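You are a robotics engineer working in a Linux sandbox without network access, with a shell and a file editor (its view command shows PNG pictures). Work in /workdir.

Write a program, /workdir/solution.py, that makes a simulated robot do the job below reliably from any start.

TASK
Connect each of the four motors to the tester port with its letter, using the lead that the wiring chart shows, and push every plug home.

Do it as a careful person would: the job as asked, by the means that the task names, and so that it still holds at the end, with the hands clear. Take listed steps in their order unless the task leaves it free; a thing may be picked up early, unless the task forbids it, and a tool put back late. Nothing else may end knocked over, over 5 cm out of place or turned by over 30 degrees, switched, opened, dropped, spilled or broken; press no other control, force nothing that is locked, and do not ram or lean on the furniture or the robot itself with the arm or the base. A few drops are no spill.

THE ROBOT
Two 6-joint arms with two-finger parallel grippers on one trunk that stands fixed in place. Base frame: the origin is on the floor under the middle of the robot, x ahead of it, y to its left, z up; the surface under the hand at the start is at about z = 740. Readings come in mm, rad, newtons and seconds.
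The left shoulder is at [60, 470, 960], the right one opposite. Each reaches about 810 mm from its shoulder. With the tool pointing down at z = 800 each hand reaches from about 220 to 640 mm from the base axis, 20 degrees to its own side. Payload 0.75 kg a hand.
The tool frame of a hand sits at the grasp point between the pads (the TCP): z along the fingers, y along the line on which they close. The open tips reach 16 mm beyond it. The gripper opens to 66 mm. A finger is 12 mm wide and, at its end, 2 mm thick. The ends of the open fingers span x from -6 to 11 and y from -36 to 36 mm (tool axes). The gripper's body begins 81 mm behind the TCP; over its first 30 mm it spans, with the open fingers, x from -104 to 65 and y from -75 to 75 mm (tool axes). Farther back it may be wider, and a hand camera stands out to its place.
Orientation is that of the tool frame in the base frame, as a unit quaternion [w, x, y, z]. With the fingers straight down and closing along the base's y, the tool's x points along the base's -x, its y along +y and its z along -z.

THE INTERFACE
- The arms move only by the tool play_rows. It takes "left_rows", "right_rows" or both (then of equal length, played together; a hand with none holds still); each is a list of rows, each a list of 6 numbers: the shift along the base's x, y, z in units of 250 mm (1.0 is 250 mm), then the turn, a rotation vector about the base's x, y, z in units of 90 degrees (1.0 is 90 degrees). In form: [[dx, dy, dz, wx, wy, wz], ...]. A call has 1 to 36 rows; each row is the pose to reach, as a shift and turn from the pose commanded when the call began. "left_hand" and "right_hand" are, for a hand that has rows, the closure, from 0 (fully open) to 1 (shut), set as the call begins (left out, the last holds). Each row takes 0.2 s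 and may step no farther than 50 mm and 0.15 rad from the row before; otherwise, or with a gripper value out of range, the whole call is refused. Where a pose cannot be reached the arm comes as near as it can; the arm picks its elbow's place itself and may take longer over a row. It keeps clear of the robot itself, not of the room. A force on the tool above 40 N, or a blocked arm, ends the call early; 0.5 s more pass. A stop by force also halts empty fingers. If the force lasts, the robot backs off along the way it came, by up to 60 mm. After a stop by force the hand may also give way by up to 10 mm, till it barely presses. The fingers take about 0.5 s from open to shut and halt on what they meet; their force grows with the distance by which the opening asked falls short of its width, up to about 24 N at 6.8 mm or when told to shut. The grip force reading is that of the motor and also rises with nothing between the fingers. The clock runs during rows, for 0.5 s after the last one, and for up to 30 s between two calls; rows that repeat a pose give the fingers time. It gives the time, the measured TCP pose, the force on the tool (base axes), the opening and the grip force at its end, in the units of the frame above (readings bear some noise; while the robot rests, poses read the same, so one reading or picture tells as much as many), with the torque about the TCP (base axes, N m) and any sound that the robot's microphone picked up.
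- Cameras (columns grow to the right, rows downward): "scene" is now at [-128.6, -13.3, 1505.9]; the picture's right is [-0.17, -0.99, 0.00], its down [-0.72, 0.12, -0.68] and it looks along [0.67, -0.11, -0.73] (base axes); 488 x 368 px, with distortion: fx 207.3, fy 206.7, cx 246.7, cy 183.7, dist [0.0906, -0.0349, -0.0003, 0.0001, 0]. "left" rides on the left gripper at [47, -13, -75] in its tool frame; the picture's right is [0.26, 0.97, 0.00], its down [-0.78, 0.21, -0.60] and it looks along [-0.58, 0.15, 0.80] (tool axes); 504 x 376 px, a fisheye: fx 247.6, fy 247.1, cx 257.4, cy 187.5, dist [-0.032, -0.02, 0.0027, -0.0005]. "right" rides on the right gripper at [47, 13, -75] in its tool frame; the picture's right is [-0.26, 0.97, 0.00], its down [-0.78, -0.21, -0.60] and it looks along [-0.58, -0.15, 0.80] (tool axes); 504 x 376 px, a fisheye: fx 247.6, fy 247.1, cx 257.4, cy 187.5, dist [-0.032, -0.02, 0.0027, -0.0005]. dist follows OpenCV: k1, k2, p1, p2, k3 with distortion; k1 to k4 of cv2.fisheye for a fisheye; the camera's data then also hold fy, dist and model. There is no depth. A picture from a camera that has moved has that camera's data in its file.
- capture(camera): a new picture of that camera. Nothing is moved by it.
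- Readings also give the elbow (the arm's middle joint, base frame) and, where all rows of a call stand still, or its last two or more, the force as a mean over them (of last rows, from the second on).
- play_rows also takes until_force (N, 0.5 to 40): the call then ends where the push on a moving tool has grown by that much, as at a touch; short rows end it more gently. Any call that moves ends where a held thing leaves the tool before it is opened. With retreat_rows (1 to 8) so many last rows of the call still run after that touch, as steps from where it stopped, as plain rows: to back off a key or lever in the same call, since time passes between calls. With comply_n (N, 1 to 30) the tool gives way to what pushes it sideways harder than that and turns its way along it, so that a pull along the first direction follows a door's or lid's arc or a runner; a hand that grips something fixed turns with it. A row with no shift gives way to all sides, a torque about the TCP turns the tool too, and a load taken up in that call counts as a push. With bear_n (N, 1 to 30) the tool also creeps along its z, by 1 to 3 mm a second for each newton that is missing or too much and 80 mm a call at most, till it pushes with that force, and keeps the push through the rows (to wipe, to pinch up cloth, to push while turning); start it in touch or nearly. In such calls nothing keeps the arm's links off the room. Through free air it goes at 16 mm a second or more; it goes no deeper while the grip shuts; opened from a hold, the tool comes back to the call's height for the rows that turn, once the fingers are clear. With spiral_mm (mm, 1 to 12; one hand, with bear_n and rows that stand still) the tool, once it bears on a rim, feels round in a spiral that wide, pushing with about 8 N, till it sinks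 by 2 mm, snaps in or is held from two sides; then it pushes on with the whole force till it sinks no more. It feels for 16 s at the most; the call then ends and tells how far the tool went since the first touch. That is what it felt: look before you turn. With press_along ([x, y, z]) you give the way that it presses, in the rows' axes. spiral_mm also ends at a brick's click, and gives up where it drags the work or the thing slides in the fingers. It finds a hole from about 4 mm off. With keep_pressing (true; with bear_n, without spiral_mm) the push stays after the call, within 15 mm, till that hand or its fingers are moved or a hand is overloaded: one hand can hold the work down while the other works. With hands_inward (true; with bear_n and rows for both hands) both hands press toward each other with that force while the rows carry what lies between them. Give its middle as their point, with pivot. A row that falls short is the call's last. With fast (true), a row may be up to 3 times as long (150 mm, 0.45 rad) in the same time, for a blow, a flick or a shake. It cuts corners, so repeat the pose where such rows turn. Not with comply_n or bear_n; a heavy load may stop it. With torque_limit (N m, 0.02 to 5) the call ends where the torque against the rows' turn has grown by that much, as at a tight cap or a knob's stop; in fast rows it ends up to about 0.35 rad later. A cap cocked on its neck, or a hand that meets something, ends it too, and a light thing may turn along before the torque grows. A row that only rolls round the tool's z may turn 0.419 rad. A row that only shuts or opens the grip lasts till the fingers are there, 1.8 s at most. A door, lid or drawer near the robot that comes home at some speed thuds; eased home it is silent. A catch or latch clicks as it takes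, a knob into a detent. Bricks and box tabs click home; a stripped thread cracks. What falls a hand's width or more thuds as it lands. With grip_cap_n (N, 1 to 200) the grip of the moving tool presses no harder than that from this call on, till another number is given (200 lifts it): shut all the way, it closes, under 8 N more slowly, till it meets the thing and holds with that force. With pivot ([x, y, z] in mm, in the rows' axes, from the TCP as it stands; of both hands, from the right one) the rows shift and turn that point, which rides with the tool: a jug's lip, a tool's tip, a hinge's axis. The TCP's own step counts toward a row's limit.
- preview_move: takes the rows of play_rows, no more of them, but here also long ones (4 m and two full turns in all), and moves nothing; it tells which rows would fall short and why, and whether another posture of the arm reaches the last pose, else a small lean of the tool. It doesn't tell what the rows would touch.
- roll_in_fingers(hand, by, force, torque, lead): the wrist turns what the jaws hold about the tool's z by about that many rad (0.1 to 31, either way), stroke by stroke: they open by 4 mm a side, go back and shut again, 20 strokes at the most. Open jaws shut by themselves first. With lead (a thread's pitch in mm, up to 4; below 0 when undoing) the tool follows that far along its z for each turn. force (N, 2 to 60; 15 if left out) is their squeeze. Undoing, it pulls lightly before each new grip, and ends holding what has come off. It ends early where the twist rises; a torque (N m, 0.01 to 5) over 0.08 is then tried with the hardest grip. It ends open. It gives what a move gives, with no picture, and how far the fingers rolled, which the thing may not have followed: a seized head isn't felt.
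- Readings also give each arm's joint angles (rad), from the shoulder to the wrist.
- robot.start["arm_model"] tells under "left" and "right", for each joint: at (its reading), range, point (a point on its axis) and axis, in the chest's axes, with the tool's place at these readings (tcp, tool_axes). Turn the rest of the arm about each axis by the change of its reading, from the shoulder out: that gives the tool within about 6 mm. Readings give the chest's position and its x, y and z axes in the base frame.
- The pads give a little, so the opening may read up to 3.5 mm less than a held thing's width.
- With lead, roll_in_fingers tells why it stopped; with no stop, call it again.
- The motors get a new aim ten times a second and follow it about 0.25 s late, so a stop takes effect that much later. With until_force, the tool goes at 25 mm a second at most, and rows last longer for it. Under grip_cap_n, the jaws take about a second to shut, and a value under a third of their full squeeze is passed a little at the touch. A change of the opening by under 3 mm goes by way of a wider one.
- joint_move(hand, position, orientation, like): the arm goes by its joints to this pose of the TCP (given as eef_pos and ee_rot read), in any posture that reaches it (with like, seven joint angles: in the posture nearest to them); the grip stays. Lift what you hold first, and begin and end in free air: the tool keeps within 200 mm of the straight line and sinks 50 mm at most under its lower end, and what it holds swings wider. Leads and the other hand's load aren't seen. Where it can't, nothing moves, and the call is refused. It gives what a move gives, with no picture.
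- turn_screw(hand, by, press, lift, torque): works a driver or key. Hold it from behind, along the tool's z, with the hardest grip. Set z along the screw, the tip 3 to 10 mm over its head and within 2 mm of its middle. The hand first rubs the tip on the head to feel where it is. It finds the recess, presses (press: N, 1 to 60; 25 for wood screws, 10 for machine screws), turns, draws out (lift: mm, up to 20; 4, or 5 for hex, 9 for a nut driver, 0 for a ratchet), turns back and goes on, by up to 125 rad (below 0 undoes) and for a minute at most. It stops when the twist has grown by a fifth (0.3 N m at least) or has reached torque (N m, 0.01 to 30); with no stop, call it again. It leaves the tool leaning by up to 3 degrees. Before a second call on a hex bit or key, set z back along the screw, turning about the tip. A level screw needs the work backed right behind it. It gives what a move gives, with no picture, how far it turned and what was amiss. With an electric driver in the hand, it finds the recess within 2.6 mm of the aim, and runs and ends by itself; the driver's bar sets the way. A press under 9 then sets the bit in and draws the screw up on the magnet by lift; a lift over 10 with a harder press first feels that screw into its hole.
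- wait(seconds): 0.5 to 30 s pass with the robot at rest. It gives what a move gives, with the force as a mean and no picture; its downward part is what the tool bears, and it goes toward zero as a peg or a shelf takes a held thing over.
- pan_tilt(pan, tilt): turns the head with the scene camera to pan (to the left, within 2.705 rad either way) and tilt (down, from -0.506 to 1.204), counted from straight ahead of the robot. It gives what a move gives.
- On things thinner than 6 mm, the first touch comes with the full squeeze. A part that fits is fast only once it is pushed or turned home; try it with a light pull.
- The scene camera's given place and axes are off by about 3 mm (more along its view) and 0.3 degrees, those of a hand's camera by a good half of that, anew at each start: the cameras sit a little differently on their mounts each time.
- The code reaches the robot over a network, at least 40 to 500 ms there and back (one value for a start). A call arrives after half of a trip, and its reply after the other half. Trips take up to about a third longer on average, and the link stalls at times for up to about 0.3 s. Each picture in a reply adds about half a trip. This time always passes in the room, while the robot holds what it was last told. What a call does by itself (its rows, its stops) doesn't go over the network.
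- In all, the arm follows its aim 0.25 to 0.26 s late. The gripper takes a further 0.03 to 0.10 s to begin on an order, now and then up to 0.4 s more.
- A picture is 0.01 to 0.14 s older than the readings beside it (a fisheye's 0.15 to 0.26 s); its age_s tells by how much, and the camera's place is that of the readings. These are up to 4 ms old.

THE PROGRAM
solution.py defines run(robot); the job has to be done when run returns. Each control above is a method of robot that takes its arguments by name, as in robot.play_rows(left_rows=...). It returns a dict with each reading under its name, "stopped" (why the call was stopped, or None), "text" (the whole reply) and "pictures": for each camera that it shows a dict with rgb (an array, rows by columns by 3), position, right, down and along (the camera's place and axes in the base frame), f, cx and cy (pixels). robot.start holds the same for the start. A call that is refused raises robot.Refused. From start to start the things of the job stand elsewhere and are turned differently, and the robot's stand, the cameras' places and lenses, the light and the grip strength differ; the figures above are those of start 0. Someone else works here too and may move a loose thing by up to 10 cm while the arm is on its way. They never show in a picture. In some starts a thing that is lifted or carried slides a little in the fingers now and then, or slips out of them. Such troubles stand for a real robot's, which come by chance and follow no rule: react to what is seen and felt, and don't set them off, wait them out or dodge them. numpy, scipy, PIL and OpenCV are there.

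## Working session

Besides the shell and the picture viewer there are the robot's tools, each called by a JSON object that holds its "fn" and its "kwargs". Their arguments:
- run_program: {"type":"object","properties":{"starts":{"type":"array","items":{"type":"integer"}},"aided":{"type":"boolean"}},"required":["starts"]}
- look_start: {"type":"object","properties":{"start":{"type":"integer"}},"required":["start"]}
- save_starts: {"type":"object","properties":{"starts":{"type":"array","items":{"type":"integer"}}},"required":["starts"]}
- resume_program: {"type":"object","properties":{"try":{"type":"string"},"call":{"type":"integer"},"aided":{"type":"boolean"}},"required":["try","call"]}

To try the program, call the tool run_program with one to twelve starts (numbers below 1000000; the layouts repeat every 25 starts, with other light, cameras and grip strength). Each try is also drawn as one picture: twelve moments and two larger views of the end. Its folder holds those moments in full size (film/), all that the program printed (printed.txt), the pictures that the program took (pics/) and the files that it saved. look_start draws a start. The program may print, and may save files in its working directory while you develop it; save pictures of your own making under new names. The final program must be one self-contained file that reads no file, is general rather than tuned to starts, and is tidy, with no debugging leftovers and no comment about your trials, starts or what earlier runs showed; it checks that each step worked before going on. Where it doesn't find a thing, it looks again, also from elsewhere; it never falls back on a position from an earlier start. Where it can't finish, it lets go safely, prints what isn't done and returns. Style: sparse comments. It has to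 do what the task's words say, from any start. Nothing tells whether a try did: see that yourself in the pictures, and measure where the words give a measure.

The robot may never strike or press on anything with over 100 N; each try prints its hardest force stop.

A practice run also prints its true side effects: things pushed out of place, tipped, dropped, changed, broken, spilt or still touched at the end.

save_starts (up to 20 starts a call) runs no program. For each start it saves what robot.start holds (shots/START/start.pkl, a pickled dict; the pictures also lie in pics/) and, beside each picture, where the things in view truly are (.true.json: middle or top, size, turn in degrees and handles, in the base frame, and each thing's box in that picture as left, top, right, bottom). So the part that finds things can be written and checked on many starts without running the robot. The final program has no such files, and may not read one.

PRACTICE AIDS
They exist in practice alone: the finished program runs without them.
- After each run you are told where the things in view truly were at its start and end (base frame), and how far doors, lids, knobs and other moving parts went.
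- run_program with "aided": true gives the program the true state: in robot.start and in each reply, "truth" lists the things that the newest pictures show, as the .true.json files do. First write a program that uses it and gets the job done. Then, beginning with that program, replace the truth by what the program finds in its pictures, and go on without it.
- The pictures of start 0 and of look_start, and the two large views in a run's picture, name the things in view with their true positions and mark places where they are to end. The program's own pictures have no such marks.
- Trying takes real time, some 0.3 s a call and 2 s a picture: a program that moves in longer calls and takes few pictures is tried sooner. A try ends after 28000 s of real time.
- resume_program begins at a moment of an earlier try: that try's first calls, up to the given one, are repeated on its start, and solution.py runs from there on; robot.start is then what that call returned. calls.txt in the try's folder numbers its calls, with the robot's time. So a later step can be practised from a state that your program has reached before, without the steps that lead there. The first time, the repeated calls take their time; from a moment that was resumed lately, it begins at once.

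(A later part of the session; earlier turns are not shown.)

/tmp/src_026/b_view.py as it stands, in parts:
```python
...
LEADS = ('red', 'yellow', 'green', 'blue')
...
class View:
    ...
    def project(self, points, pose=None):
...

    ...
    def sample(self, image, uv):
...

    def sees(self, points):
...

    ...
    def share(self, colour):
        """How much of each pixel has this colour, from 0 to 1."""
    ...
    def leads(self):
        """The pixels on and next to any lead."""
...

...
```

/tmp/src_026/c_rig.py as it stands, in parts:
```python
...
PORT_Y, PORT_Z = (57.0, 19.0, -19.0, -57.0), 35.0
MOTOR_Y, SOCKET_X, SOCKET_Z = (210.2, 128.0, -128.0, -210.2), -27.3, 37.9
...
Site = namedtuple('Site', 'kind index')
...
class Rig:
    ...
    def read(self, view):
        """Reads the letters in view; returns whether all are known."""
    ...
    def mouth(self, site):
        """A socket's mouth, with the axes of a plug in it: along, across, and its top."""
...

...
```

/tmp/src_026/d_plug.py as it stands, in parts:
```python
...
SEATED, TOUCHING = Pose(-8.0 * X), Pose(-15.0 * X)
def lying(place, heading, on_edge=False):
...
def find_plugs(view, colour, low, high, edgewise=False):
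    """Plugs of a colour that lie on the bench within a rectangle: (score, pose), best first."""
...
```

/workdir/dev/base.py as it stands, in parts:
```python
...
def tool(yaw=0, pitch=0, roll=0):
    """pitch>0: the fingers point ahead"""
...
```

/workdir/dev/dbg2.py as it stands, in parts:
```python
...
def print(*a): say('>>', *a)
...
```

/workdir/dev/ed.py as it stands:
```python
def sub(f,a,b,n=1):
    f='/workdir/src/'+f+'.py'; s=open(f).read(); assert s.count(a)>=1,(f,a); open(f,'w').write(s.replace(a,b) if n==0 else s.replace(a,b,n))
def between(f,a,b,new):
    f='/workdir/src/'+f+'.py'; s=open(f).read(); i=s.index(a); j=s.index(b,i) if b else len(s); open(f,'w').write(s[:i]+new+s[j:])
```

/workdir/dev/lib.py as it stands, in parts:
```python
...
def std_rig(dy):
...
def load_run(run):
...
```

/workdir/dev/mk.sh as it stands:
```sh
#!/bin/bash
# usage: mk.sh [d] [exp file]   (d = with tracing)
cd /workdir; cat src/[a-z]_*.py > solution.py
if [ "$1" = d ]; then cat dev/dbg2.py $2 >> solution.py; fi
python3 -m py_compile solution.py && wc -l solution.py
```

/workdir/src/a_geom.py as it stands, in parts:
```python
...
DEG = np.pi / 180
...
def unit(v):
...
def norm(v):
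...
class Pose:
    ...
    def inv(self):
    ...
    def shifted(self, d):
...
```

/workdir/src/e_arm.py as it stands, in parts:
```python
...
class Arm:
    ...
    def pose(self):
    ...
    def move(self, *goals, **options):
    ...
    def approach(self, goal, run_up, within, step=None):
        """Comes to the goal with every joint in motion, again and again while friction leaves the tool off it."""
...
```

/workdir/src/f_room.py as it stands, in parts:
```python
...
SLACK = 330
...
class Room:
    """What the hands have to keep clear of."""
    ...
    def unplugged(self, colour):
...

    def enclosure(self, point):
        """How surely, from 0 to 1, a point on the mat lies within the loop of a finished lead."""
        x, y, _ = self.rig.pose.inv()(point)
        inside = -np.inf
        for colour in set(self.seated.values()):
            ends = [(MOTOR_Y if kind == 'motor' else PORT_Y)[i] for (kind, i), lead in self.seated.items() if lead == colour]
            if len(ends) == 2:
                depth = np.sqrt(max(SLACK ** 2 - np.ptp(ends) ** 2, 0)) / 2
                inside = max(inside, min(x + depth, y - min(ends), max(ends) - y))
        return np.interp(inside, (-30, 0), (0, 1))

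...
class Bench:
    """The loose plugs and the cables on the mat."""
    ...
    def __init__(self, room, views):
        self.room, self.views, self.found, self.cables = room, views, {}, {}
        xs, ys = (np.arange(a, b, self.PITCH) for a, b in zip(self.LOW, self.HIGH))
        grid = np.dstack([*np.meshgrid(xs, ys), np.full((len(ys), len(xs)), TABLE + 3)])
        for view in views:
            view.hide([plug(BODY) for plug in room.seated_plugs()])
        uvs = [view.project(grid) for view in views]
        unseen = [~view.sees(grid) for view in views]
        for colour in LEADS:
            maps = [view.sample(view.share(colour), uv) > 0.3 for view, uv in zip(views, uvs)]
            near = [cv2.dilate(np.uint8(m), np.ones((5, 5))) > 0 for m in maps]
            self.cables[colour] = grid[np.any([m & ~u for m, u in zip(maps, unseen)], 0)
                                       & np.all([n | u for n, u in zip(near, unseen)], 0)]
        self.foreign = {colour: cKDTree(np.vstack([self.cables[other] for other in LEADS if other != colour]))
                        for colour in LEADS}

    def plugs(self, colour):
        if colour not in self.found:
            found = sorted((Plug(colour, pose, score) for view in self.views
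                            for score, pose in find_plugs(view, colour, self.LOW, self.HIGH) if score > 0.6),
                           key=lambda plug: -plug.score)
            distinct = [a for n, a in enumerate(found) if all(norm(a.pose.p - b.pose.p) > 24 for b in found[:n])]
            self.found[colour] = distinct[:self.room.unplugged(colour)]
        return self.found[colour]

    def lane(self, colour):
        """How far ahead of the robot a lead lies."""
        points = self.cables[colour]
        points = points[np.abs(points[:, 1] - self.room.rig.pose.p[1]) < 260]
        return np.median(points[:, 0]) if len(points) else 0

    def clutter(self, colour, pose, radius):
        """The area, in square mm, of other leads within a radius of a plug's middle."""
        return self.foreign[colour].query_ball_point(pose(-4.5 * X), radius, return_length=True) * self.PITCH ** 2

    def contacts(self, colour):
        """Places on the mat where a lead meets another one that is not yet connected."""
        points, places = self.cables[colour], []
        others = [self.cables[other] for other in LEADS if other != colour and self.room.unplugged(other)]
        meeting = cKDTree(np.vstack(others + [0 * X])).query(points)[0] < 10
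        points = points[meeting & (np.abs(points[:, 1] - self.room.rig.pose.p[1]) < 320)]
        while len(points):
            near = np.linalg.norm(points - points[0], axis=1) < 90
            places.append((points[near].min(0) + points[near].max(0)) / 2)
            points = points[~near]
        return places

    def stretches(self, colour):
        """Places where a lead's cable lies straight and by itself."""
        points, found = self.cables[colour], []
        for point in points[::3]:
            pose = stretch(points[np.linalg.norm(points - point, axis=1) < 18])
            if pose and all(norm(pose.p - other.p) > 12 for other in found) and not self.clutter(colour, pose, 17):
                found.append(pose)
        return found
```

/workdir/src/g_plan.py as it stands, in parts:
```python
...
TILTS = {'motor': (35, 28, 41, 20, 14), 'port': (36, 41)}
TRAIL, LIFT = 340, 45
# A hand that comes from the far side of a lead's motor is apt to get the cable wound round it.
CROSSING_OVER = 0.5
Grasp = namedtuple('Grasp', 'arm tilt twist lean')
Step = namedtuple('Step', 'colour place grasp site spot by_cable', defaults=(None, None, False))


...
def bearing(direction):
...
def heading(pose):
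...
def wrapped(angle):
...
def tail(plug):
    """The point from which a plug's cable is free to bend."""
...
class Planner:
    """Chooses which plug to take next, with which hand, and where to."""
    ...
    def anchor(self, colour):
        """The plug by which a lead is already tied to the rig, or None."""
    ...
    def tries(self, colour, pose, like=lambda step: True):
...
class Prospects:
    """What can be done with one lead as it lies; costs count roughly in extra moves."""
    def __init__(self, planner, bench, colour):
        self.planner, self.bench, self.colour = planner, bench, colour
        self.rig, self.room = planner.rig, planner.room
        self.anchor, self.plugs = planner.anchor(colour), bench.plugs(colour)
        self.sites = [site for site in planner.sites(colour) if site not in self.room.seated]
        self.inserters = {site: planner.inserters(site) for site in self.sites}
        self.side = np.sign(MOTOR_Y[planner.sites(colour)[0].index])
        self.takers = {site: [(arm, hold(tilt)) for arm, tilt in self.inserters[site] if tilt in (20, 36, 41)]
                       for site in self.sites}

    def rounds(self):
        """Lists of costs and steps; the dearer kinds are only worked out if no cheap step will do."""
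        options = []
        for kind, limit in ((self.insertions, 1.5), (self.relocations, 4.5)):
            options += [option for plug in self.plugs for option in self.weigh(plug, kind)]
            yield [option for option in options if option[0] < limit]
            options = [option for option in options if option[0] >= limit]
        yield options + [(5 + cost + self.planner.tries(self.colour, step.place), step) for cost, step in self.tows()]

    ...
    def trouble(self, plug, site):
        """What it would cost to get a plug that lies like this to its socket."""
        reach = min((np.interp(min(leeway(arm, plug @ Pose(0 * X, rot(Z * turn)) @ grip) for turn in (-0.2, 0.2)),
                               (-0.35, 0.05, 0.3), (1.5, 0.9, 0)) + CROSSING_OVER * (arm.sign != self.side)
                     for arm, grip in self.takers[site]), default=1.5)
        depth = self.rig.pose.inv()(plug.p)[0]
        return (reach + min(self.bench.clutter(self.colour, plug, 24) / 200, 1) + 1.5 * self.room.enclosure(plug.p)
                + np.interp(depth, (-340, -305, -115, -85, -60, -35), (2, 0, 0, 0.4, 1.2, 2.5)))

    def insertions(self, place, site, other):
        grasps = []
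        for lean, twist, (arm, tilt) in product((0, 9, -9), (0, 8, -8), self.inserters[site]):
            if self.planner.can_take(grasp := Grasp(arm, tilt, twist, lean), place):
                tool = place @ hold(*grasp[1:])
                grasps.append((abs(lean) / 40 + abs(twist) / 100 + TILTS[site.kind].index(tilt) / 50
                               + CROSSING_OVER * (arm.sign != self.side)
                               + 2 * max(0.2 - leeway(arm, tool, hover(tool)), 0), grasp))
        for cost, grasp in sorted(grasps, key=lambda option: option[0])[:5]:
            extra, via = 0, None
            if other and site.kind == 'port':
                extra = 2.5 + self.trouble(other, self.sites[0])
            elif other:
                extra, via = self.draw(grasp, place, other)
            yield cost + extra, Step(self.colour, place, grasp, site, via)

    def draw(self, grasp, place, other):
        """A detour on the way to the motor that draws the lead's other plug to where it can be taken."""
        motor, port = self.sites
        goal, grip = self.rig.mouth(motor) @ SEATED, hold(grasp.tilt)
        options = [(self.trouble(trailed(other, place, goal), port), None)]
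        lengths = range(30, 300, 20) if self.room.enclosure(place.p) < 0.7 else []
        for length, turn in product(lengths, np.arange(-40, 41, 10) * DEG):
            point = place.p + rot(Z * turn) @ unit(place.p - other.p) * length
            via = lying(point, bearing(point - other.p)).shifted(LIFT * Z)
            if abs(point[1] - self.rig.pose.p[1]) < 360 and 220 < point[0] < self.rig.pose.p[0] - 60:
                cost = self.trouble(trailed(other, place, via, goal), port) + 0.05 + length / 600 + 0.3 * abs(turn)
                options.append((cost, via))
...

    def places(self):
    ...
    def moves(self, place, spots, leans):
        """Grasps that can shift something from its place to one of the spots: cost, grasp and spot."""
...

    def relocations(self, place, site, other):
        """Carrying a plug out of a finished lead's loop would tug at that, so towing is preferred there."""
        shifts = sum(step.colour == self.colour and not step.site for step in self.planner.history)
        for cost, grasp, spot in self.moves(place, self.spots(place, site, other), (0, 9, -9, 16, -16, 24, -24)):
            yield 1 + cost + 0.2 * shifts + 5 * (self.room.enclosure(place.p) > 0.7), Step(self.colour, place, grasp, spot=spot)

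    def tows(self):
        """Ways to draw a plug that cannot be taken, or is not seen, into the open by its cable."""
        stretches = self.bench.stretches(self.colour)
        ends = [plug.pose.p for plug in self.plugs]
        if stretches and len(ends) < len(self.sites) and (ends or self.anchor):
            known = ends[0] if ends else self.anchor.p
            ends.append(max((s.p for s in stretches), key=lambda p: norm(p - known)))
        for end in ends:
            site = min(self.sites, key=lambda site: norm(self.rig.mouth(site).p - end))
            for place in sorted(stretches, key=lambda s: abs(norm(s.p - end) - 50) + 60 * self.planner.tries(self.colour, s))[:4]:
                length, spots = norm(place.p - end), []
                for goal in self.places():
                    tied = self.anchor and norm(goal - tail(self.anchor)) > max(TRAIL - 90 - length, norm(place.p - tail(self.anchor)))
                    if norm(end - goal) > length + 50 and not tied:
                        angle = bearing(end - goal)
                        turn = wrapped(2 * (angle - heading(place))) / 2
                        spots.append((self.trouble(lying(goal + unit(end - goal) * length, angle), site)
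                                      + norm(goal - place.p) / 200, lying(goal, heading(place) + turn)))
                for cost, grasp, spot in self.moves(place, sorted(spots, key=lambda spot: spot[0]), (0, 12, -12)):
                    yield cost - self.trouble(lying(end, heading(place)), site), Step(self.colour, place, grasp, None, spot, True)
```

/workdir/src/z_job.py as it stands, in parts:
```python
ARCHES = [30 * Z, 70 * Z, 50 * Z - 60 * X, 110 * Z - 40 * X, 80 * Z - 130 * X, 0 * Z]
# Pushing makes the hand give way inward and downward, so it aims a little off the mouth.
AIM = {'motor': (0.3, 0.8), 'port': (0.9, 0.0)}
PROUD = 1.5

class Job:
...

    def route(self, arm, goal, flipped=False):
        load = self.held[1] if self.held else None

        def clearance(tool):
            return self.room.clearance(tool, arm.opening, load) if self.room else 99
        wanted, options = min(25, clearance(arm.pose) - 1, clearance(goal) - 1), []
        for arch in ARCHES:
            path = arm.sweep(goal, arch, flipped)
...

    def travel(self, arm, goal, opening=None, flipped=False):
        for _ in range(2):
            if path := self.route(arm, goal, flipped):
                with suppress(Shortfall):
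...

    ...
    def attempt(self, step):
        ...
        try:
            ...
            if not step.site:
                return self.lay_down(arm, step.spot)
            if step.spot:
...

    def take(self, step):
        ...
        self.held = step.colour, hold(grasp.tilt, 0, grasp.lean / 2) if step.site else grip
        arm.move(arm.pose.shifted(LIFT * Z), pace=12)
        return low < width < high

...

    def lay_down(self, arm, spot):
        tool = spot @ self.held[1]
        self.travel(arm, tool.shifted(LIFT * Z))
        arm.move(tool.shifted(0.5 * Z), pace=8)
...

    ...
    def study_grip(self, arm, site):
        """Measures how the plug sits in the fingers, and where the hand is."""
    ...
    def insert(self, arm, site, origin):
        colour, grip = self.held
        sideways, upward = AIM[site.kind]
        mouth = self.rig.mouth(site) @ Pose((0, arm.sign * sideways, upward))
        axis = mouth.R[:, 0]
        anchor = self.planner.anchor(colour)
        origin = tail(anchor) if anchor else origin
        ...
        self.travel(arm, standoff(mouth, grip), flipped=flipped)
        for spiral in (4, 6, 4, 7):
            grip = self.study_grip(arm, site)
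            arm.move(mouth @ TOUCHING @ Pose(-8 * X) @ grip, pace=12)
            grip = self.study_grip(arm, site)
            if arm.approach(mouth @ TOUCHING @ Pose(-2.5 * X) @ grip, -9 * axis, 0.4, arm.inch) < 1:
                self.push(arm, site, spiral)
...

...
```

View /tmp/v.png

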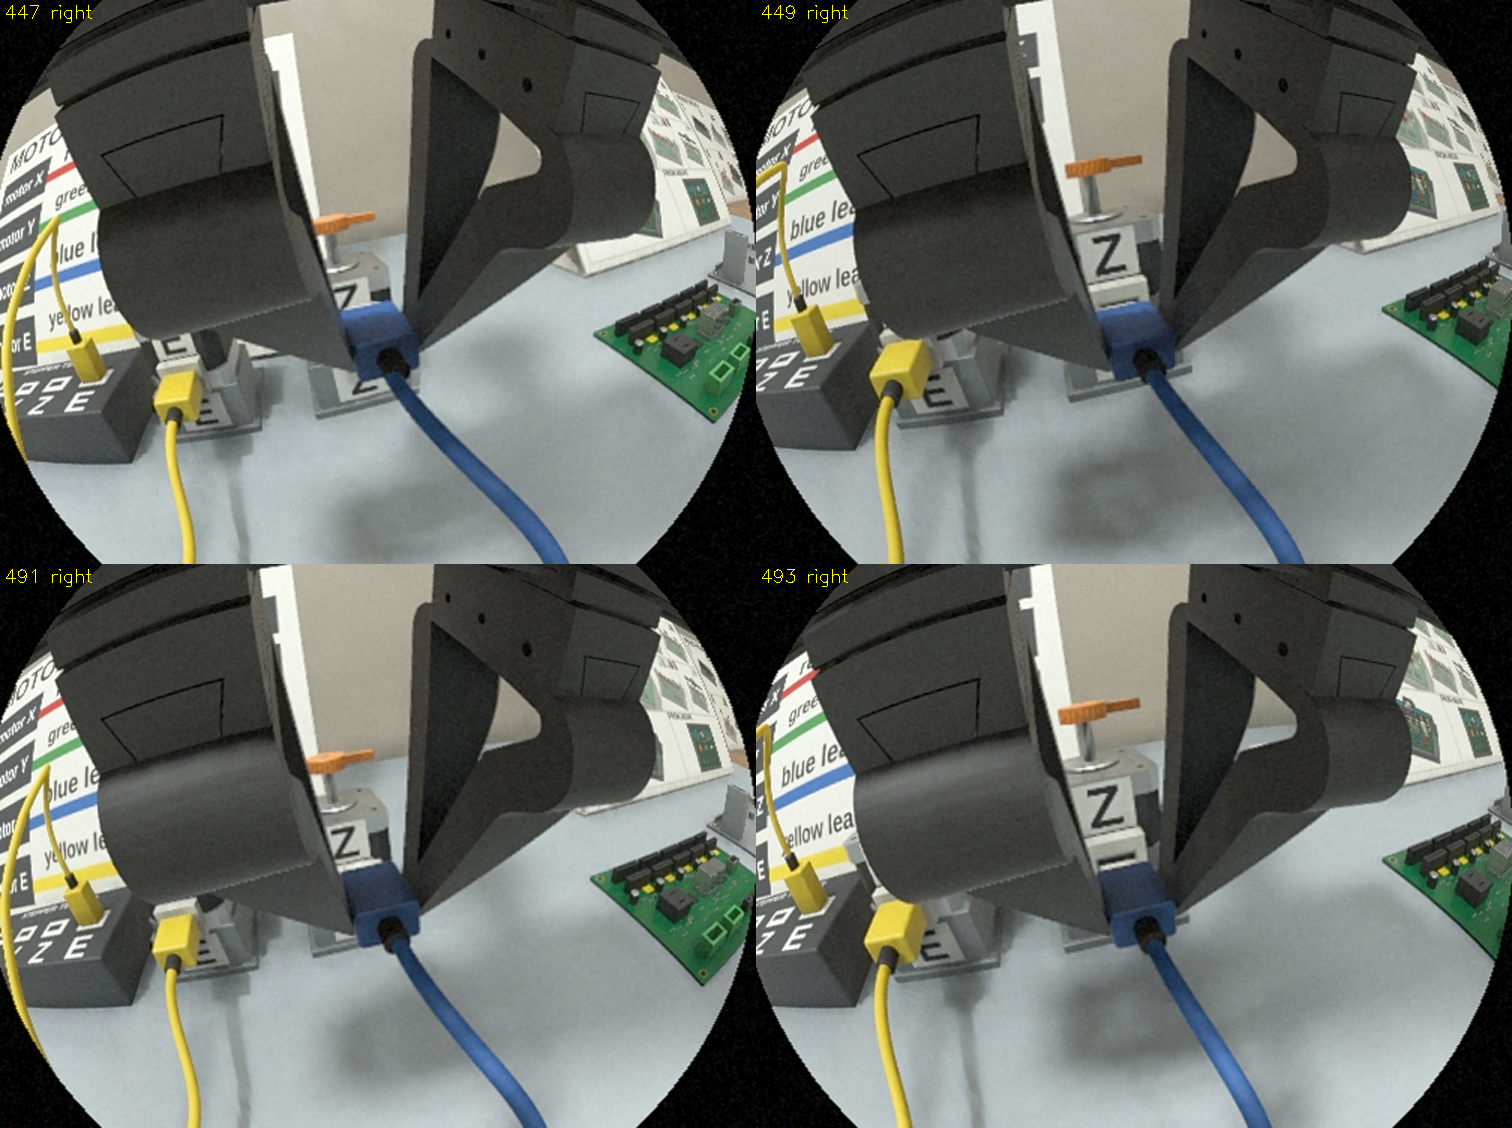

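```bash
cd /workdir; cat > /tmp/e.py <<'EOF'
exec(open('/workdir/dev/ed.py').read())
between('f_room','    def enclosure(self, point):','    def clearance(', '''    def loops(self, point):
        """How far a point lies within the loop of each finished lead; negative outside."""
        x, y, _ = self.rig.pose.inv()(point)
        ends = {(colour, kind): (MOTOR_Y if kind == 'motor' else PORT_Y)[i] for (kind, i), colour in self.seated.items()}
        depths = {}
        for colour in (colour for colour in LEADS if not self.unplugged(colour)):
            motor, port = ends[colour, 'motor'], ends[colour, 'port']
            span, along = abs(motor - port), (y - port) * np.sign(motor - port)
            sag = np.sqrt(max(SLACK ** 2 - span ** 2, 1)) / 2
            depths[colour] = min(x + sag - 20, span - along + 10, unit([span / 2, sag]) @ [x, along] + 10)
        return depths

    def snag(self, point, goal=None):
        """Positive if a plug lifted from here on its way to the goal would hook a finished lead with its cable."""
        staying = {} if goal is None else self.loops(goal)
        return max((depth for colour, depth in self.loops(point).items() if staying.get(colour, 0) <= 0), default=-99)

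''')
sub('g_plan','''        return (reach + min(self.bench.clutter(self.colour, plug, 24) / 200, 1) + 1.5 * self.room.enclosure(plug.p)
''','''        return (reach + min(self.bench.clutter(self.colour, plug, 24) / 200, 1)
                + np.interp(self.room.snag(plug.p, self.rig.mouth(site).p), (-50, 0, 40), (0, 1.3, 1.8))
''')
sub('g_plan','''            extra, via = 0, None
''','''            extra, via = 0, None
            cost += HOOKING * (self.room.snag(place.p, self.rig.mouth(site).p) > 0)
''')
sub('g_plan','if self.room.enclosure(place.p) < 0.7 else []','if self.room.snag(place.p) <= 0 else []')
sub('g_plan','''CROSSING_OVER = 0.5
''','''CROSSING_OVER = 0.5
# A cable that is lifted through the loop of a finished lead is apt to pull that out of its socket.
HOOKING = 7
''')
between('g_plan','    def relocations(','    def tows(','''    def relocations(self, place, site, other):
        for cost, grasp, spot in self.moves(place, self.spots(place, site, other), (0, 9, -9, 16, -16, 24, -24)):
            cost += 0.2 * self.shifts + HOOKING * (self.room.snag(place.p, spot.p) > 0)
            yield 1 + cost, Step(self.colour, place, grasp, spot=spot)

''')
sub('g_plan','''        self.takers = {''','''        self.shifts = sum(step.colour == colour and not step.site for step in planner.history)
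        self.takers = {''')
between('g_plan','    def tows(',None,'''    def tows(self):
        """Ways to draw a plug that cannot be taken, or is not seen, into the open by its cable."""
        stretches = [place for place in self.bench.stretches(self.colour) if self.room.snag(place.p) < -15]
        ends = [plug.pose.p for plug in self.plugs]
        if stretches and len(ends) < len(self.sites) and (ends or self.anchor):
            known = ends[0] if ends else self.anchor.p
            ends.append(max((s.p for s in stretches), key=lambda p: norm(p - known)))
        for end in ends:
            site = min(self.sites, key=lambda site: norm(self.rig.mouth(site).p - end))
            stretches.sort(key=lambda s: abs(norm(s.p - end) - 50) + 60 * self.planner.tries(self.colour, s))
            for place in stretches[:4]:
                for cost, grasp, spot in self.moves(place, self.towing_spots(place, end, site), (0, 12, -12)):
                    cost += self.planner.tries(self.colour, place) - self.trouble(lying(end, heading(place)), site)
                    yield 5 + cost + 0.3 * self.shifts, Step(self.colour, place, grasp, None, spot, True)

    def towing_spots(self, place, end, site):
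        """Where to drag this piece of cable so that the plug at its end follows; with the cost, best first."""
        length, spots = norm(place.p - end), []
        for goal in self.places():
            if self.anchor and norm(goal - tail(self.anchor)) > max(TRAIL - 90 - length, norm(place.p - tail(self.anchor))):
                continue
            if norm(end - goal) > length + 50 and max(map(self.room.snag, np.linspace(place.p, goal, 8))) < -15:
                angle = bearing(end - goal)
                turn = wrapped(2 * (angle - heading(place))) / 2
                spots.append((self.trouble(lying(goal + unit(end - goal) * length, angle), site)
                              + norm(goal - place.p) / 200, lying(goal, heading(place) + turn)))
        return sorted(spots, key=lambda spot: spot[0])
''')
sub('g_plan','''        yield options + [(5 + cost + self.planner.tries(self.colour, step.place), step) for cost, step in self.tows()]''','''        yield options + list(self.tows())''')
# retry aims
sub('z_job','''# Pushing makes the hand give way inward and downward, so it aims a little off the mouth.
AIM = {'motor': (0.3, 0.8), 'port': (0.9, 0.0)}
''','''# A hand that pushes gives way, so it aims a little off the mouth: outward, to the plug's top, and the spiral's width.
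AIMS = {'motor': [(0.4, 0.8, 4), (1.4, 0.8, 6), (0.9, 1.8, 4), (0.6, -0.2, 7)],
        'port': [(0.9, 0.0, 4), (1.1, -1.2, 6), (2.0, -0.5, 4), (0.9, 1.0, 7)]}
''')
between('z_job','''        sideways, upward = AIM[site.kind]''','''        anchor = self.planner.anchor(colour)''','''        mouth = self.rig.mouth(site)
        axis = mouth.R[:, 0]
''')
sub('z_job','''        for spiral in (4, 6, 4, 7):
            grip = self.study_grip(arm, site)
            arm.move(mouth @ TOUCHING @ Pose(-8 * X) @ grip, pace=12)
            grip = self.study_grip(arm, site)
            if arm.approach(mouth @ TOUCHING @ Pose(-2.5 * X) @ grip''','''        for outward, upward, spiral in AIMS[site.kind]:
            aim = mouth @ TOUCHING @ Pose((0, arm.sign * outward, upward))
            grip = self.study_grip(arm, site)
            arm.move(aim @ Pose(-8 * X) @ grip, pace=12)
            grip = self.study_grip(arm, site)
            if arm.approach(aim @ Pose(-2.5 * X) @ grip''')
EOF
python3 /tmp/e.py; grep -n "sign \* outward" src/z_job.py; python3 - <<'EOF'
exec(open('/workdir/dev/lib.py').read())
r=std_rig(0); print(r.mouth(Site('port',0)).R, r.mouth(Site('motor',0)).R)
EOF
grep -n "bench green" runs/043_start11/trace.txt | sed -n '14,26p' | cut -c1-150; grep "rig \[" runs/043_start11/trace.txt
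```

```text
257:            aim = mouth @ TOUCHING @ Pose((0, arm.sign * outward, upward))
[[ 0.  0. -1.]
 [ 0. -1.  0.]
 [-1.  0.  0.]] [[1. 0. 0.]
 [0. 1. 0.]
 [0. 0. 1.]]
386:[628 1192s]   bench green [(0.86, [309, 221, 746, 49]), (0.82, [491, 206, 746, 64])] []
396:[644 1230s]   bench green [(0.92, [309, 144, 746, -75]), (0.8, [501, 192, 746, 64])] []
404:[658 1258s]   bench green [(0.86, [408, 231, 746, 7]), (0.84, [245, 234, 746, 82])] []
414:[672 1290s]   bench green [(0.87, [404, 270, 746, 19]), (0.85, [250, 228, 746, -41])] []
424:[690 1336s]   bench green [(0.9, [380, 271, 746, 23]), (0.9, [348, 307, 746, 165])] []
435:[710 1386s]   bench green [(0.94, [327, 356, 746, -105]), (0.8, [330, 380, 746, 90])] []
449:[728 1430s]   bench green [(0.92, [379, 348, 746, -67]), (0.77, [490, -268, 746, 113])] []
462:[746 1470s]   bench green [(0.97, [406, 333, 746, -30]), (0.77, [490, -267, 746, 113])] []
484:[795 1535s]   bench green [(0.76, [460, -366, 746, -113])] []
499:[813 1579s]   bench green [(0.79, [497, -251, 746, 90])] []
510:[825 1599s]   bench green [(0.76, [498, -264, 746, 113])] []
518:[835 1624s]   bench green [(0.76, [496, -251, 746, 102])] []
532:[858 1678s]   bench green [(0.75, [506, -268, 746, -27])] []
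[6 12s] rig [534, 88, 740, 0]
```

```bash
cd /workdir; cat > /tmp/e.py <<'EOF'
exec(open('/workdir/dev/ed.py').read())
sub('z_job','outward, upward, spiral','sideways, upward, spiral'); sub('z_job','arm.sign * outward','arm.sign * sideways')
sub('z_job',"off the mouth: outward, to the plug's top, and the spiral's width.","off the mouth. Per try: sideways, upward, spiral (mm).")
EOF
python3 /tmp/e.py; cat > dev/t60.py <<'EOF'
exec(open('/workdir/dev/lib.py').read())
ims=[]
for run,calls in [('043_start11',[795,813,710]),('043_start6',[25,307]),('043_start12',[29]),('043_start1',[33]),('042_start16',[27]),('042_start15',[27])]:
    LOG,views,S,rig=load_run(run)
    pairs=[n for n in sorted(views) if n-1 in views and views[n].side!=views[n-1].side and views[n].tool.p[2]>940]
    for c in calls:
        n=min(pairs,key=lambda m:abs(m-c)); vs=[views[n-1],views[n]]
        xs,ys=np.arange(170,540,3.),np.arange(-480,480,3.)
        grid=np.dstack([*np.meshgrid(xs,ys),np.full((len(ys),len(xs)),743)])
        o=np.zeros(grid.shape,np.float32); mx={}
        for k,col in enumerate(LEADS):
            m=np.max([v.sample(v.share(col),v.project(grid))*v.sees(grid) for v in vs],0)>0.3
            b=cv2.GaussianBlur(np.float32(m),(0,0),22/3); mx[col]=(round(float(b[grid[...,1]-rig.pose.p[1]>-300].max()),2),round(float(b[grid[...,1]-rig.pose.p[1]<-300].max(initial=0)),2))
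            o+=m[...,None]*np.array([(0,0,255),(0,255,255),(0,200,0),(255,0,0)][k])*0.6+(b>0.45)[...,None]*100
        print(run,n,mx); ims.append(np.uint8(o.clip(0,255)).transpose(1,0,2)[::-1,::-1])
cv2.imwrite('/tmp/v.png',cv2.resize(np.vstack([np.hstack(ims[i:i+3]) for i in (0,3,6)]),None,fx=1.5,fy=1.5))
EOF
python3 dev/t60.py
```

```text
043_start11 795 {'red': (0.42, 0.0), 'yellow': (0.46, 0.24), 'green': (0.27, 0.87), 'blue': (0.32, 0.09)}
043_start11 813 {'red': (0.46, 0.0), 'yellow': (0.57, 0.25), 'green': (0.35, 0.85), 'blue': (0.38, 0.13)}
043_start11 710 {'red': (0.4, 0.0), 'yellow': (0.49, 0.26), 'green': (0.59, 0.84), 'blue': (0.31, 0.09)}
043_start6 25 {'red': (0.26, 0.24), 'yellow': (0.27, 0.3), 'green': (0.21, 0.85), 'blue': (0.24, 0.0)}
043_start6 307 {'red': (0.42, 0.0), 'yellow': (0.53, 0.28), 'green': (0.39, 0.85), 'blue': (0.21, 0.0)}
043_start12 25 {'red': (0.24, 0.0), 'yellow': (0.26, 0.19), 'green': (0.21, 0.8), 'blue': (0.24, 0.0)}
043_start1 25 {'red': (0.24, 0.0), 'yellow': (0.26, 0.12), 'green': (0.23, 0.86), 'blue': (0.24, 0.0)}
042_start16 27 {'red': (0.24, 0.0), 'yellow': (0.27, 0.22), 'green': (0.24, 0.85), 'blue': (0.24, 0.0)}
042_start15 25 {'red': (0.24, 0.02), 'yellow': (0.27, 0.14), 'green': (0.22, 0.85), 'blue': (0.23, 0.25)}
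```

View /tmp/v.png

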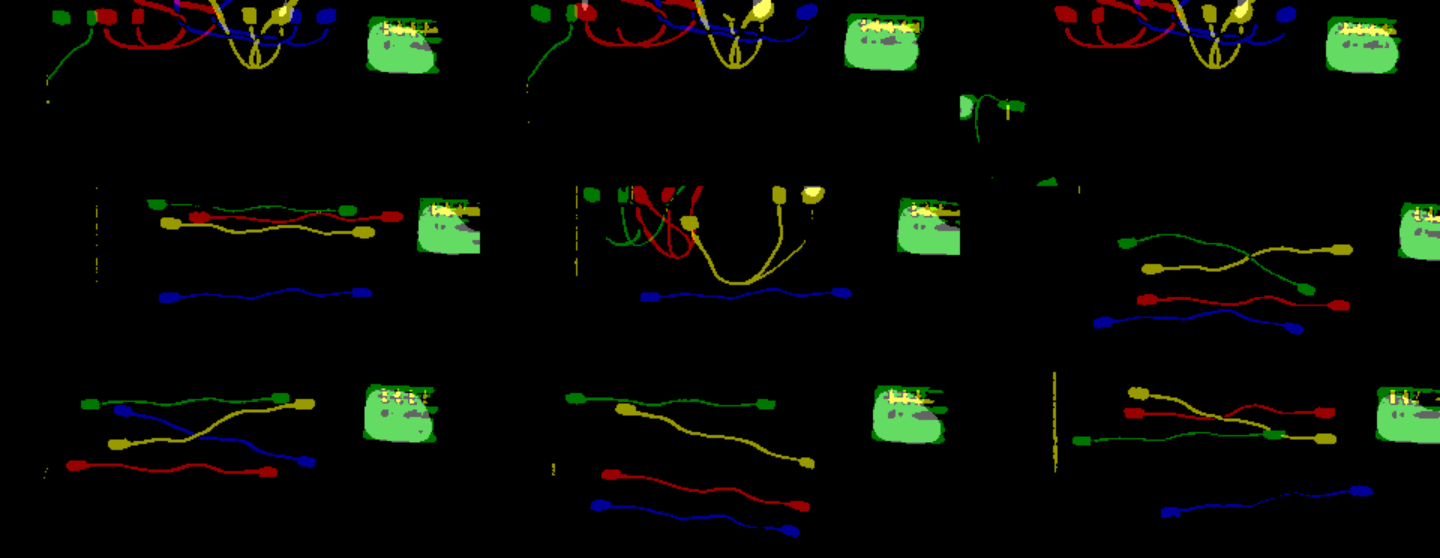

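```bash
cd /workdir; cat > /tmp/e.py <<'EOF'
exec(open('/workdir/dev/ed.py').read())
between('f_room',"        for colour in LEADS:\n            maps = [view.sample","        self.foreign =",'''        masks = {}
        for colour in LEADS:
            maps = [view.sample(view.share(colour), uv) > 0.3 for view, uv in zip(views, uvs)]
            near = [cv2.dilate(np.uint8(m), np.ones((5, 5))) > 0 for m in maps]
            masks[colour] = np.any([m & ~u for m, u in zip(maps, unseen)], 0) & np.all(np.logical_or(near, unseen), 0)
        # Wide patches of colour, such as circuit boards, are no leads.
        density = cv2.GaussianBlur(np.float32(np.any(list(masks.values()), 0)), (0, 0), 22 / self.PITCH)
        bulk = cv2.dilate(np.uint8(density > 0.65), np.ones((17, 17))) > 0
        self.bulk = cKDTree(grid[bulk])
        self.cables = {colour: grid[mask & ~bulk] for colour, mask in masks.items()}
''')
sub('f_room','self.room, self.views, self.found, self.cables = room, views, {}, {}','self.room, self.views, self.found = room, views, {}')
sub('f_room','''for score, pose in find_plugs(view, colour, self.LOW, self.HIGH) if score > 0.6),''','''for score, pose in find_plugs(view, colour, self.LOW, self.HIGH)
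                            if score > 0.6 and self.bulk.query(pose.p)[0] > 5),''')
EOF
python3 /tmp/e.py; cat > dev/t61.py <<'EOF'
exec(open('/workdir/dev/lib.py').read())
ims=[]
for run,calls in [('043_start11',[795,813,858]),('043_start6',[25,307]),('043_start12',[29]),('043_start1',[33]),('042_start16',[27]),('042_start15',[27])]:
    LOG,views,S,rig=load_run(run)
    pairs=[n for n in sorted(views) if n-1 in views and views[n].side!=views[n-1].side and views[n].tool.p[2]>940]
    for c in calls:
        n=min(pairs,key=lambda m:abs(m-c)); room=Room(rig); room.seated=S[min(S,key=lambda m:abs(m-n))]['seated']
        b=Bench(room,[views[n-1],views[n]]); o=np.zeros((124,320,3),np.uint8)
        def px(p): return (123-((p[:,0]-170)/3).round().astype(int)).clip(0,123),(319-((p[:,1]+480)/3).round().astype(int)).clip(0,319)
        if b.bulk.n: o[px(b.bulk.data)]=90
        for k,col in enumerate(LEADS): o[px(b.cables[col])]=[(0,0,255),(0,255,255),(0,200,0),(255,0,0)][k]
        print(run,n,[(round(float(p.score),2),p.pose.p.round().tolist()) for p in b.plugs('green')]); ims.append(o)
cv2.imwrite('/tmp/v.png',cv2.resize(np.vstack([np.hstack(ims[i:i+3]) for i in (0,3,6)]),None,fx=1.5,fy=1.5))
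EOF
python3 dev/t61.py
```

```text
043_start11 795 []
043_start11 813 []
043_start11 858 []
043_start6 25 [(0.92, [490.0, -218.0, 746.0]), (0.86, [502.0, 166.0, 746.0])]
043_start6 307 []
043_start12 25 [(0.92, [425.0, 144.0, 746.0]), (0.9, [332.0, -214.0, 746.0])]
043_start1 25 [(0.98, [475.0, 300.0, 746.0]), (0.94, [488.0, -86.0, 746.0])]
042_start16 27 [(0.96, [486.0, 288.0, 746.0]), (0.94, [473.0, -96.0, 746.0])]
042_start15 25 [(0.94, [401.0, 236.0, 746.0]), (0.89, [416.0, -153.0, 746.0])]
```

View /tmp/v.png

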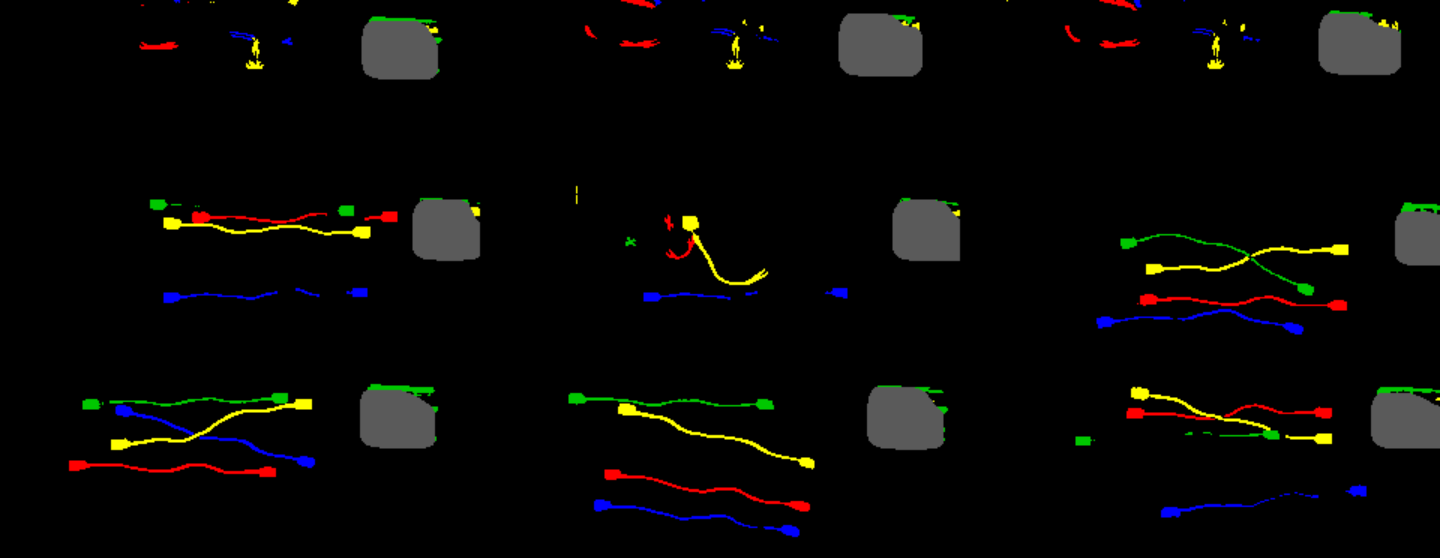

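```bash
cd /workdir; cat > /tmp/e.py <<'EOF'
exec(open('/workdir/dev/ed.py').read())
sub('f_room','bulk = cv2.dilate(np.uint8(density > 0.65), np.ones((17, 17))) > 0','bulk = np.maximum.accumulate(cv2.dilate(np.uint8(density > 0.7), np.ones((17, 17))), 1) > 0')
sub('f_room','view.share(colour), uv) > 0.3 for view','view.share(colour), uv) > 0.17 for view')
sub('f_room','are no leads.','and what lies behind them are no leads.')
EOF
python3 /tmp/e.py; python3 dev/t61.py
```

```text
043_start11 795 []
043_start11 813 []
043_start11 858 []
043_start6 25 [(0.92, [490.0, -218.0, 746.0]), (0.86, [502.0, 166.0, 746.0])]
043_start6 307 []
043_start12 25 [(0.92, [425.0, 144.0, 746.0]), (0.9, [332.0, -214.0, 746.0])]
043_start1 25 [(0.98, [475.0, 300.0, 746.0]), (0.94, [488.0, -86.0, 746.0])]
042_start16 27 [(0.96, [486.0, 288.0, 746.0]), (0.94, [473.0, -96.0, 746.0])]
042_start15 25 [(0.94, [401.0, 236.0, 746.0]), (0.89, [416.0, -153.0, 746.0])]
```

View /tmp/v.png

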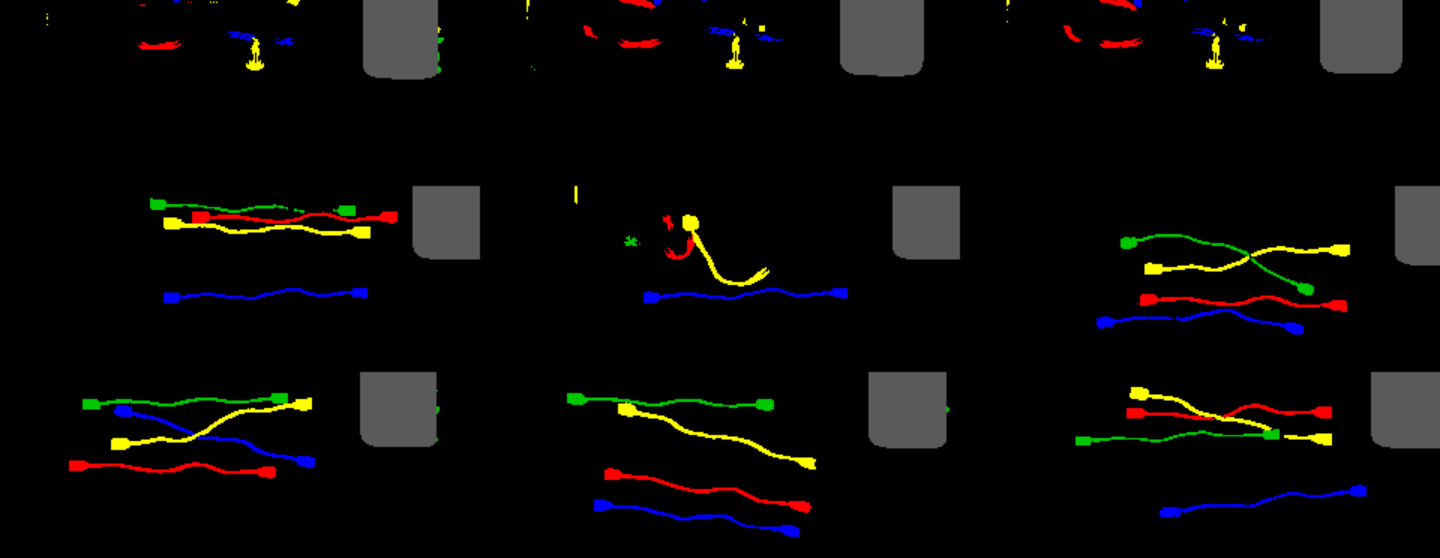

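```bash
cd /workdir; cat > /tmp/e.py <<'EOF'
exec(open('/workdir/dev/ed.py').read())
sub('f_room','''            maps = [view.sample(view.share(colour), uv) > 0.17 for view, uv in zip(views, uvs)]
''','''            shares = [view.sample(view.share(colour), uv) for view, uv in zip(views, uvs)]
            maps = [share > np.maximum(0.17, cv2.dilate(share, np.ones((3, 3))) / 2) for share in shares]
''')
between('f_room','    def lane(self, colour):','    def clutter(','''    def on_mat(self, points):
        return points[np.abs(points[:, 1] - self.room.rig.pose.p[1]) < 280]

    def lane(self, colour):
        """How far ahead of the robot a lead lies."""
        points = self.on_mat(self.cables[colour])
        return np.median(points[:, 0]) if len(points) else 0

''')
sub('f_room','''        points = points[meeting & (np.abs(points[:, 1] - self.room.rig.pose.p[1]) < 320)]''','''        points = self.on_mat(points[meeting])''')
sub('f_room','''        points, found = self.cables[colour], []''','''        points, found = self.on_mat(self.cables[colour]), []''')
sub('z_job','def route(self, arm, goal, flipped=False):','def route(self, arm, goal, flipped=False, low=False):')
sub('z_job','for arch in ARCHES:','for arch in ARCHES[-1:] * low + ARCHES:')
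sub('z_job','def travel(self, arm, goal, opening=None, flipped=False):','def travel(self, arm, goal, opening=None, **manner):')
sub('z_job','self.route(arm, goal, flipped):','self.route(arm, goal, **manner):')
sub('z_job','''                return self.lay_down(arm, step.spot)''','''                return self.lay_down(arm, step.spot, step.by_cable)''')
sub('z_job','arm.move(arm.pose.shifted(LIFT * Z), pace=12)','arm.move(arm.pose.shifted((DRAG if step.by_cable else LIFT) * Z), pace=12)')
sub('z_job','''    def lay_down(self, arm, spot):
        tool = spot @ self.held[1]
        self.travel(arm, tool.shifted(LIFT * Z))''','''    def lay_down(self, arm, spot, low=False):
        tool = spot @ self.held[1]
        self.travel(arm, tool.shifted((DRAG if low else LIFT) * Z), low=low)''')
sub('g_plan','TRAIL, LIFT = 340, 45','TRAIL, LIFT, DRAG = 340, 45, 22')
EOF
python3 /tmp/e.py; python3 dev/t61.py >/dev/null; dev/mk.sh d
```

```text
1839 solution.py
```

View /tmp/v.png

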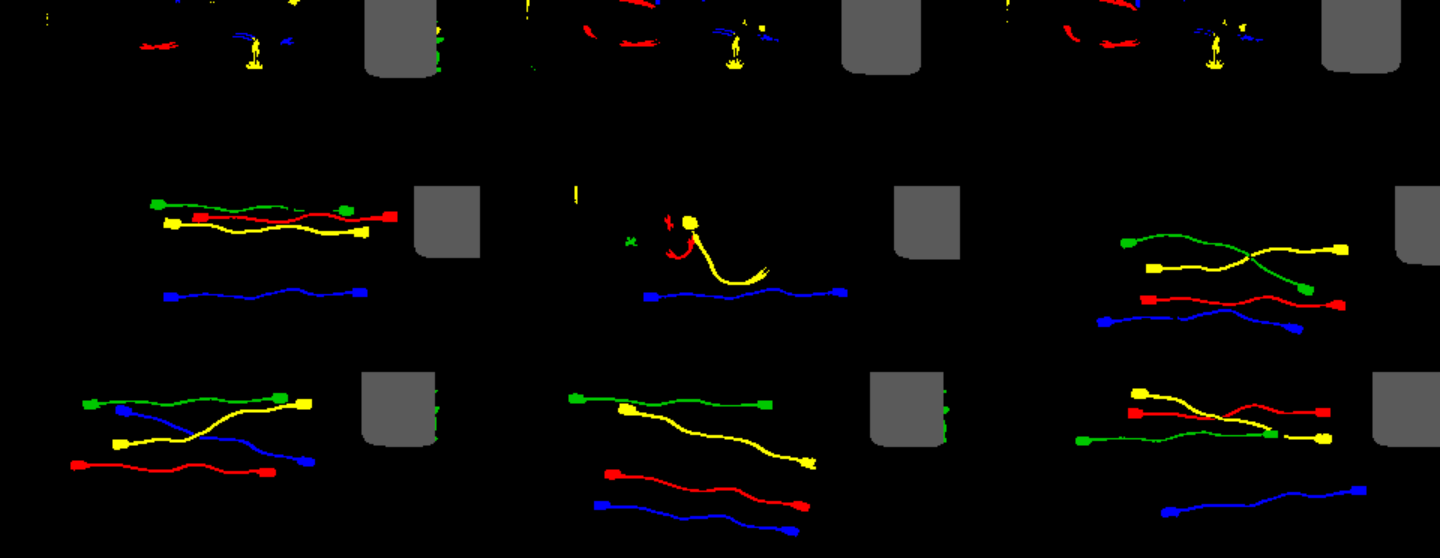

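```bash
cd /workdir; cat > /tmp/e.py <<'EOF'
exec(open('/workdir/dev/ed.py').read())
sub('f_room','if score > 0.6 and self.bulk.query(pose.p)[0] > 5),','if score > 0.6 and self.bulk.query(pose.p)[0] > 5 and abs(pose.p[1] - middle) < 400),')
sub('f_room','''        if colour not in self.found:
''','''        if colour not in self.found:
            middle = self.room.rig.pose.p[1]
''')
EOF
python3 /tmp/e.py; cat > dev/t62.py <<'EOF'
# replay the planner:  t62.py run:stepcall[:begun colour] ...
exec(open('/workdir/dev/lib.py').read())
def hd(p): return np.r_[rig.pose.inv()(p.p)[:2], heading(p) / DEG].round().astype(int).tolist()
for a in sys.argv[1:]:
    run,c,*beg=a.split(':'); c=int(c)
    LOG,views,S,rig=load_run(run); s=S[c]
    n=max(n for n in views if n<=c and n-1 in views and views[n].side!=views[n-1].side and views[n].tool.p[2]>940)
    room=Room(rig); room.seated=s['seated']; arms=[]
    for d in s['arms']:
        x=Arm.__new__(Arm); x.__dict__.update(d); arms.append(x)
    P=Planner(arms,room,s['wiring']); b=Bench(room,[views[n-1],views[n]]); t0=time.time()
    col=beg[0]; pr=Prospects(P,b,col); print(a,[hd(p.pose) for p in pr.plugs],[room.snag(p.pose.p).__round__() for p in pr.plugs])
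    for k,opts in enumerate(pr.rounds()):
        for cost,st in sorted(opts,key=lambda o:o[0])[:3]: print('  ',k,round(cost,2),'CABLE'*st.by_cable,hd(st.place),st.grasp.arm.side,st.grasp[1:],st.site,st.spot and hd(st.spot))
        if opts: break
    print('  t',round(time.time()-t0,1))
EOF
python3 dev/t62.py 043_start11:119:yellow 043_start11:146:yellow 043_start6:272:yellow 043_start6:308:yellow 043_start6:194:red 042_start11:131:yellow 043_start1:308:blue 042_start15:179:yellow 036_start13:304:yellow
```

```text
043_start11:119:yellow [[-104, -230, -94], [-67, 152, 75]] [-253, 48]
   1 1.77  [-104, -230, -94] right (28, 0, 9) Site(kind='motor', index=2) [-225, -349, -107]
   1 1.78  [-104, -230, -94] right (20, 0, 9) Site(kind='motor', index=2) [-225, -349, -107]
   1 1.8  [-104, -230, -94] right (14, 0, 9) Site(kind='motor', index=2) [-225, -349, -107]
  t 4.4
043_start11:146:yellow [[-63, 158, 56]] [51]
   2 2.86 CABLE [-141, 25, 79] left (0, 0, 0) None [-215, -90, 59]
   2 2.87 CABLE [-121, 66, 48] left (0, 0, 0) None [-215, -30, 51]
   2 2.92 CABLE [-138, 38, 77] left (0, 0, 0) None [-215, -60, 55]
  t 4.4
043_start6:272:yellow [[-95, -235, -90], [-81, 151, 86]] [-252, 34]
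   0 0.89  [-95, -235, -90] right (28, 0, 9) Site(kind='motor', index=2) [-144, -355, -97]
   0 0.93  [-95, -235, -90] right (20, 0, 9) Site(kind='motor', index=2) [-144, -355, -97]
   0 0.95  [-95, -235, -90] right (14, 0, 9) Site(kind='motor', index=2) [-144, -355, -97]
  t 3.8
043_start6:308:yellow [[-76, 69, 22]] [7]
   2 2.99 CABLE [-155, 28, -151] left (0, 0, 0) None [-215, -30, -145]
   2 3.01 CABLE [-141, 36, -147] left (0, 0, 0) None [-185, 0, -148]
   2 3.01 CABLE [-168, 23, -156] left (0, 0, 0) None [-215, -30, -145]
  t 4.9
043_start6:194:red [[-68, -293, -90], [-72, 92, 83]] [-284, 28]
   1 2.24  [-72, 92, 83] left (14, 0, -9) Site(kind='motor', index=1) None
   1 2.29  [-72, 92, 83] left (14, -8, -9) Site(kind='motor', index=1) None
   1 2.3  [-72, 92, 83] left (14, -8, 0) Site(kind='motor', index=1) None
  t 4.0
042_start11:131:yellow [[-64, 157, 56]] [51]
   2 2.71 CABLE [-149, 0, 93] left (0, 0, 0) None [-215, -120, 62]
   2 2.81 CABLE [-149, 0, 93] left (-15, 0, 0) None [-215, -120, 62]
   2 2.84 CABLE [-139, 46, 66] left (0, 0, 0) None [-245, -60, 50]
  t 4.4
043_start1:308:blue [[-95, 87, 64]] [10]
   2 3.28 CABLE [-112, 47, 72] left (0, 0, 0) None [-185, 0, 44]
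   2 3.29 CABLE [-108, 60, 70] left (0, 0, 0) None [-185, 30, 32]
   2 3.31 CABLE [-117, 34, 68] left (0, 0, 0) None [-185, 0, 44]
  t 4.6
042_start15:179:yellow [[-51, 82, 30]] [32]
   2 1.47 CABLE [-113, 47, -147] left (0, 0, 0) None [-185, 0, -148]
   2 1.55 CABLE [-113, 47, -147] left (-15, 0, 0) None [-185, 0, -148]
   2 1.56 CABLE [-155, 29, -155] left (0, 0, 0) None [-215, -30, -145]
  t 4.8
036_start13:304:yellow [[-59, -124, -8]] [55]
   0 0.0  [-59, -124, -8] right (35, 0, 0) Site(kind='motor', index=2) None
   0 0.02  [-59, -124, -8] right (28, 0, 0) Site(kind='motor', index=2) None
   0 0.04  [-59, -124, -8] right (41, 0, 0) Site(kind='motor', index=2) None
  t 3.7
```

```bash
cd /workdir; dev/mk.sh d
```

```text
1840 solution.py
```

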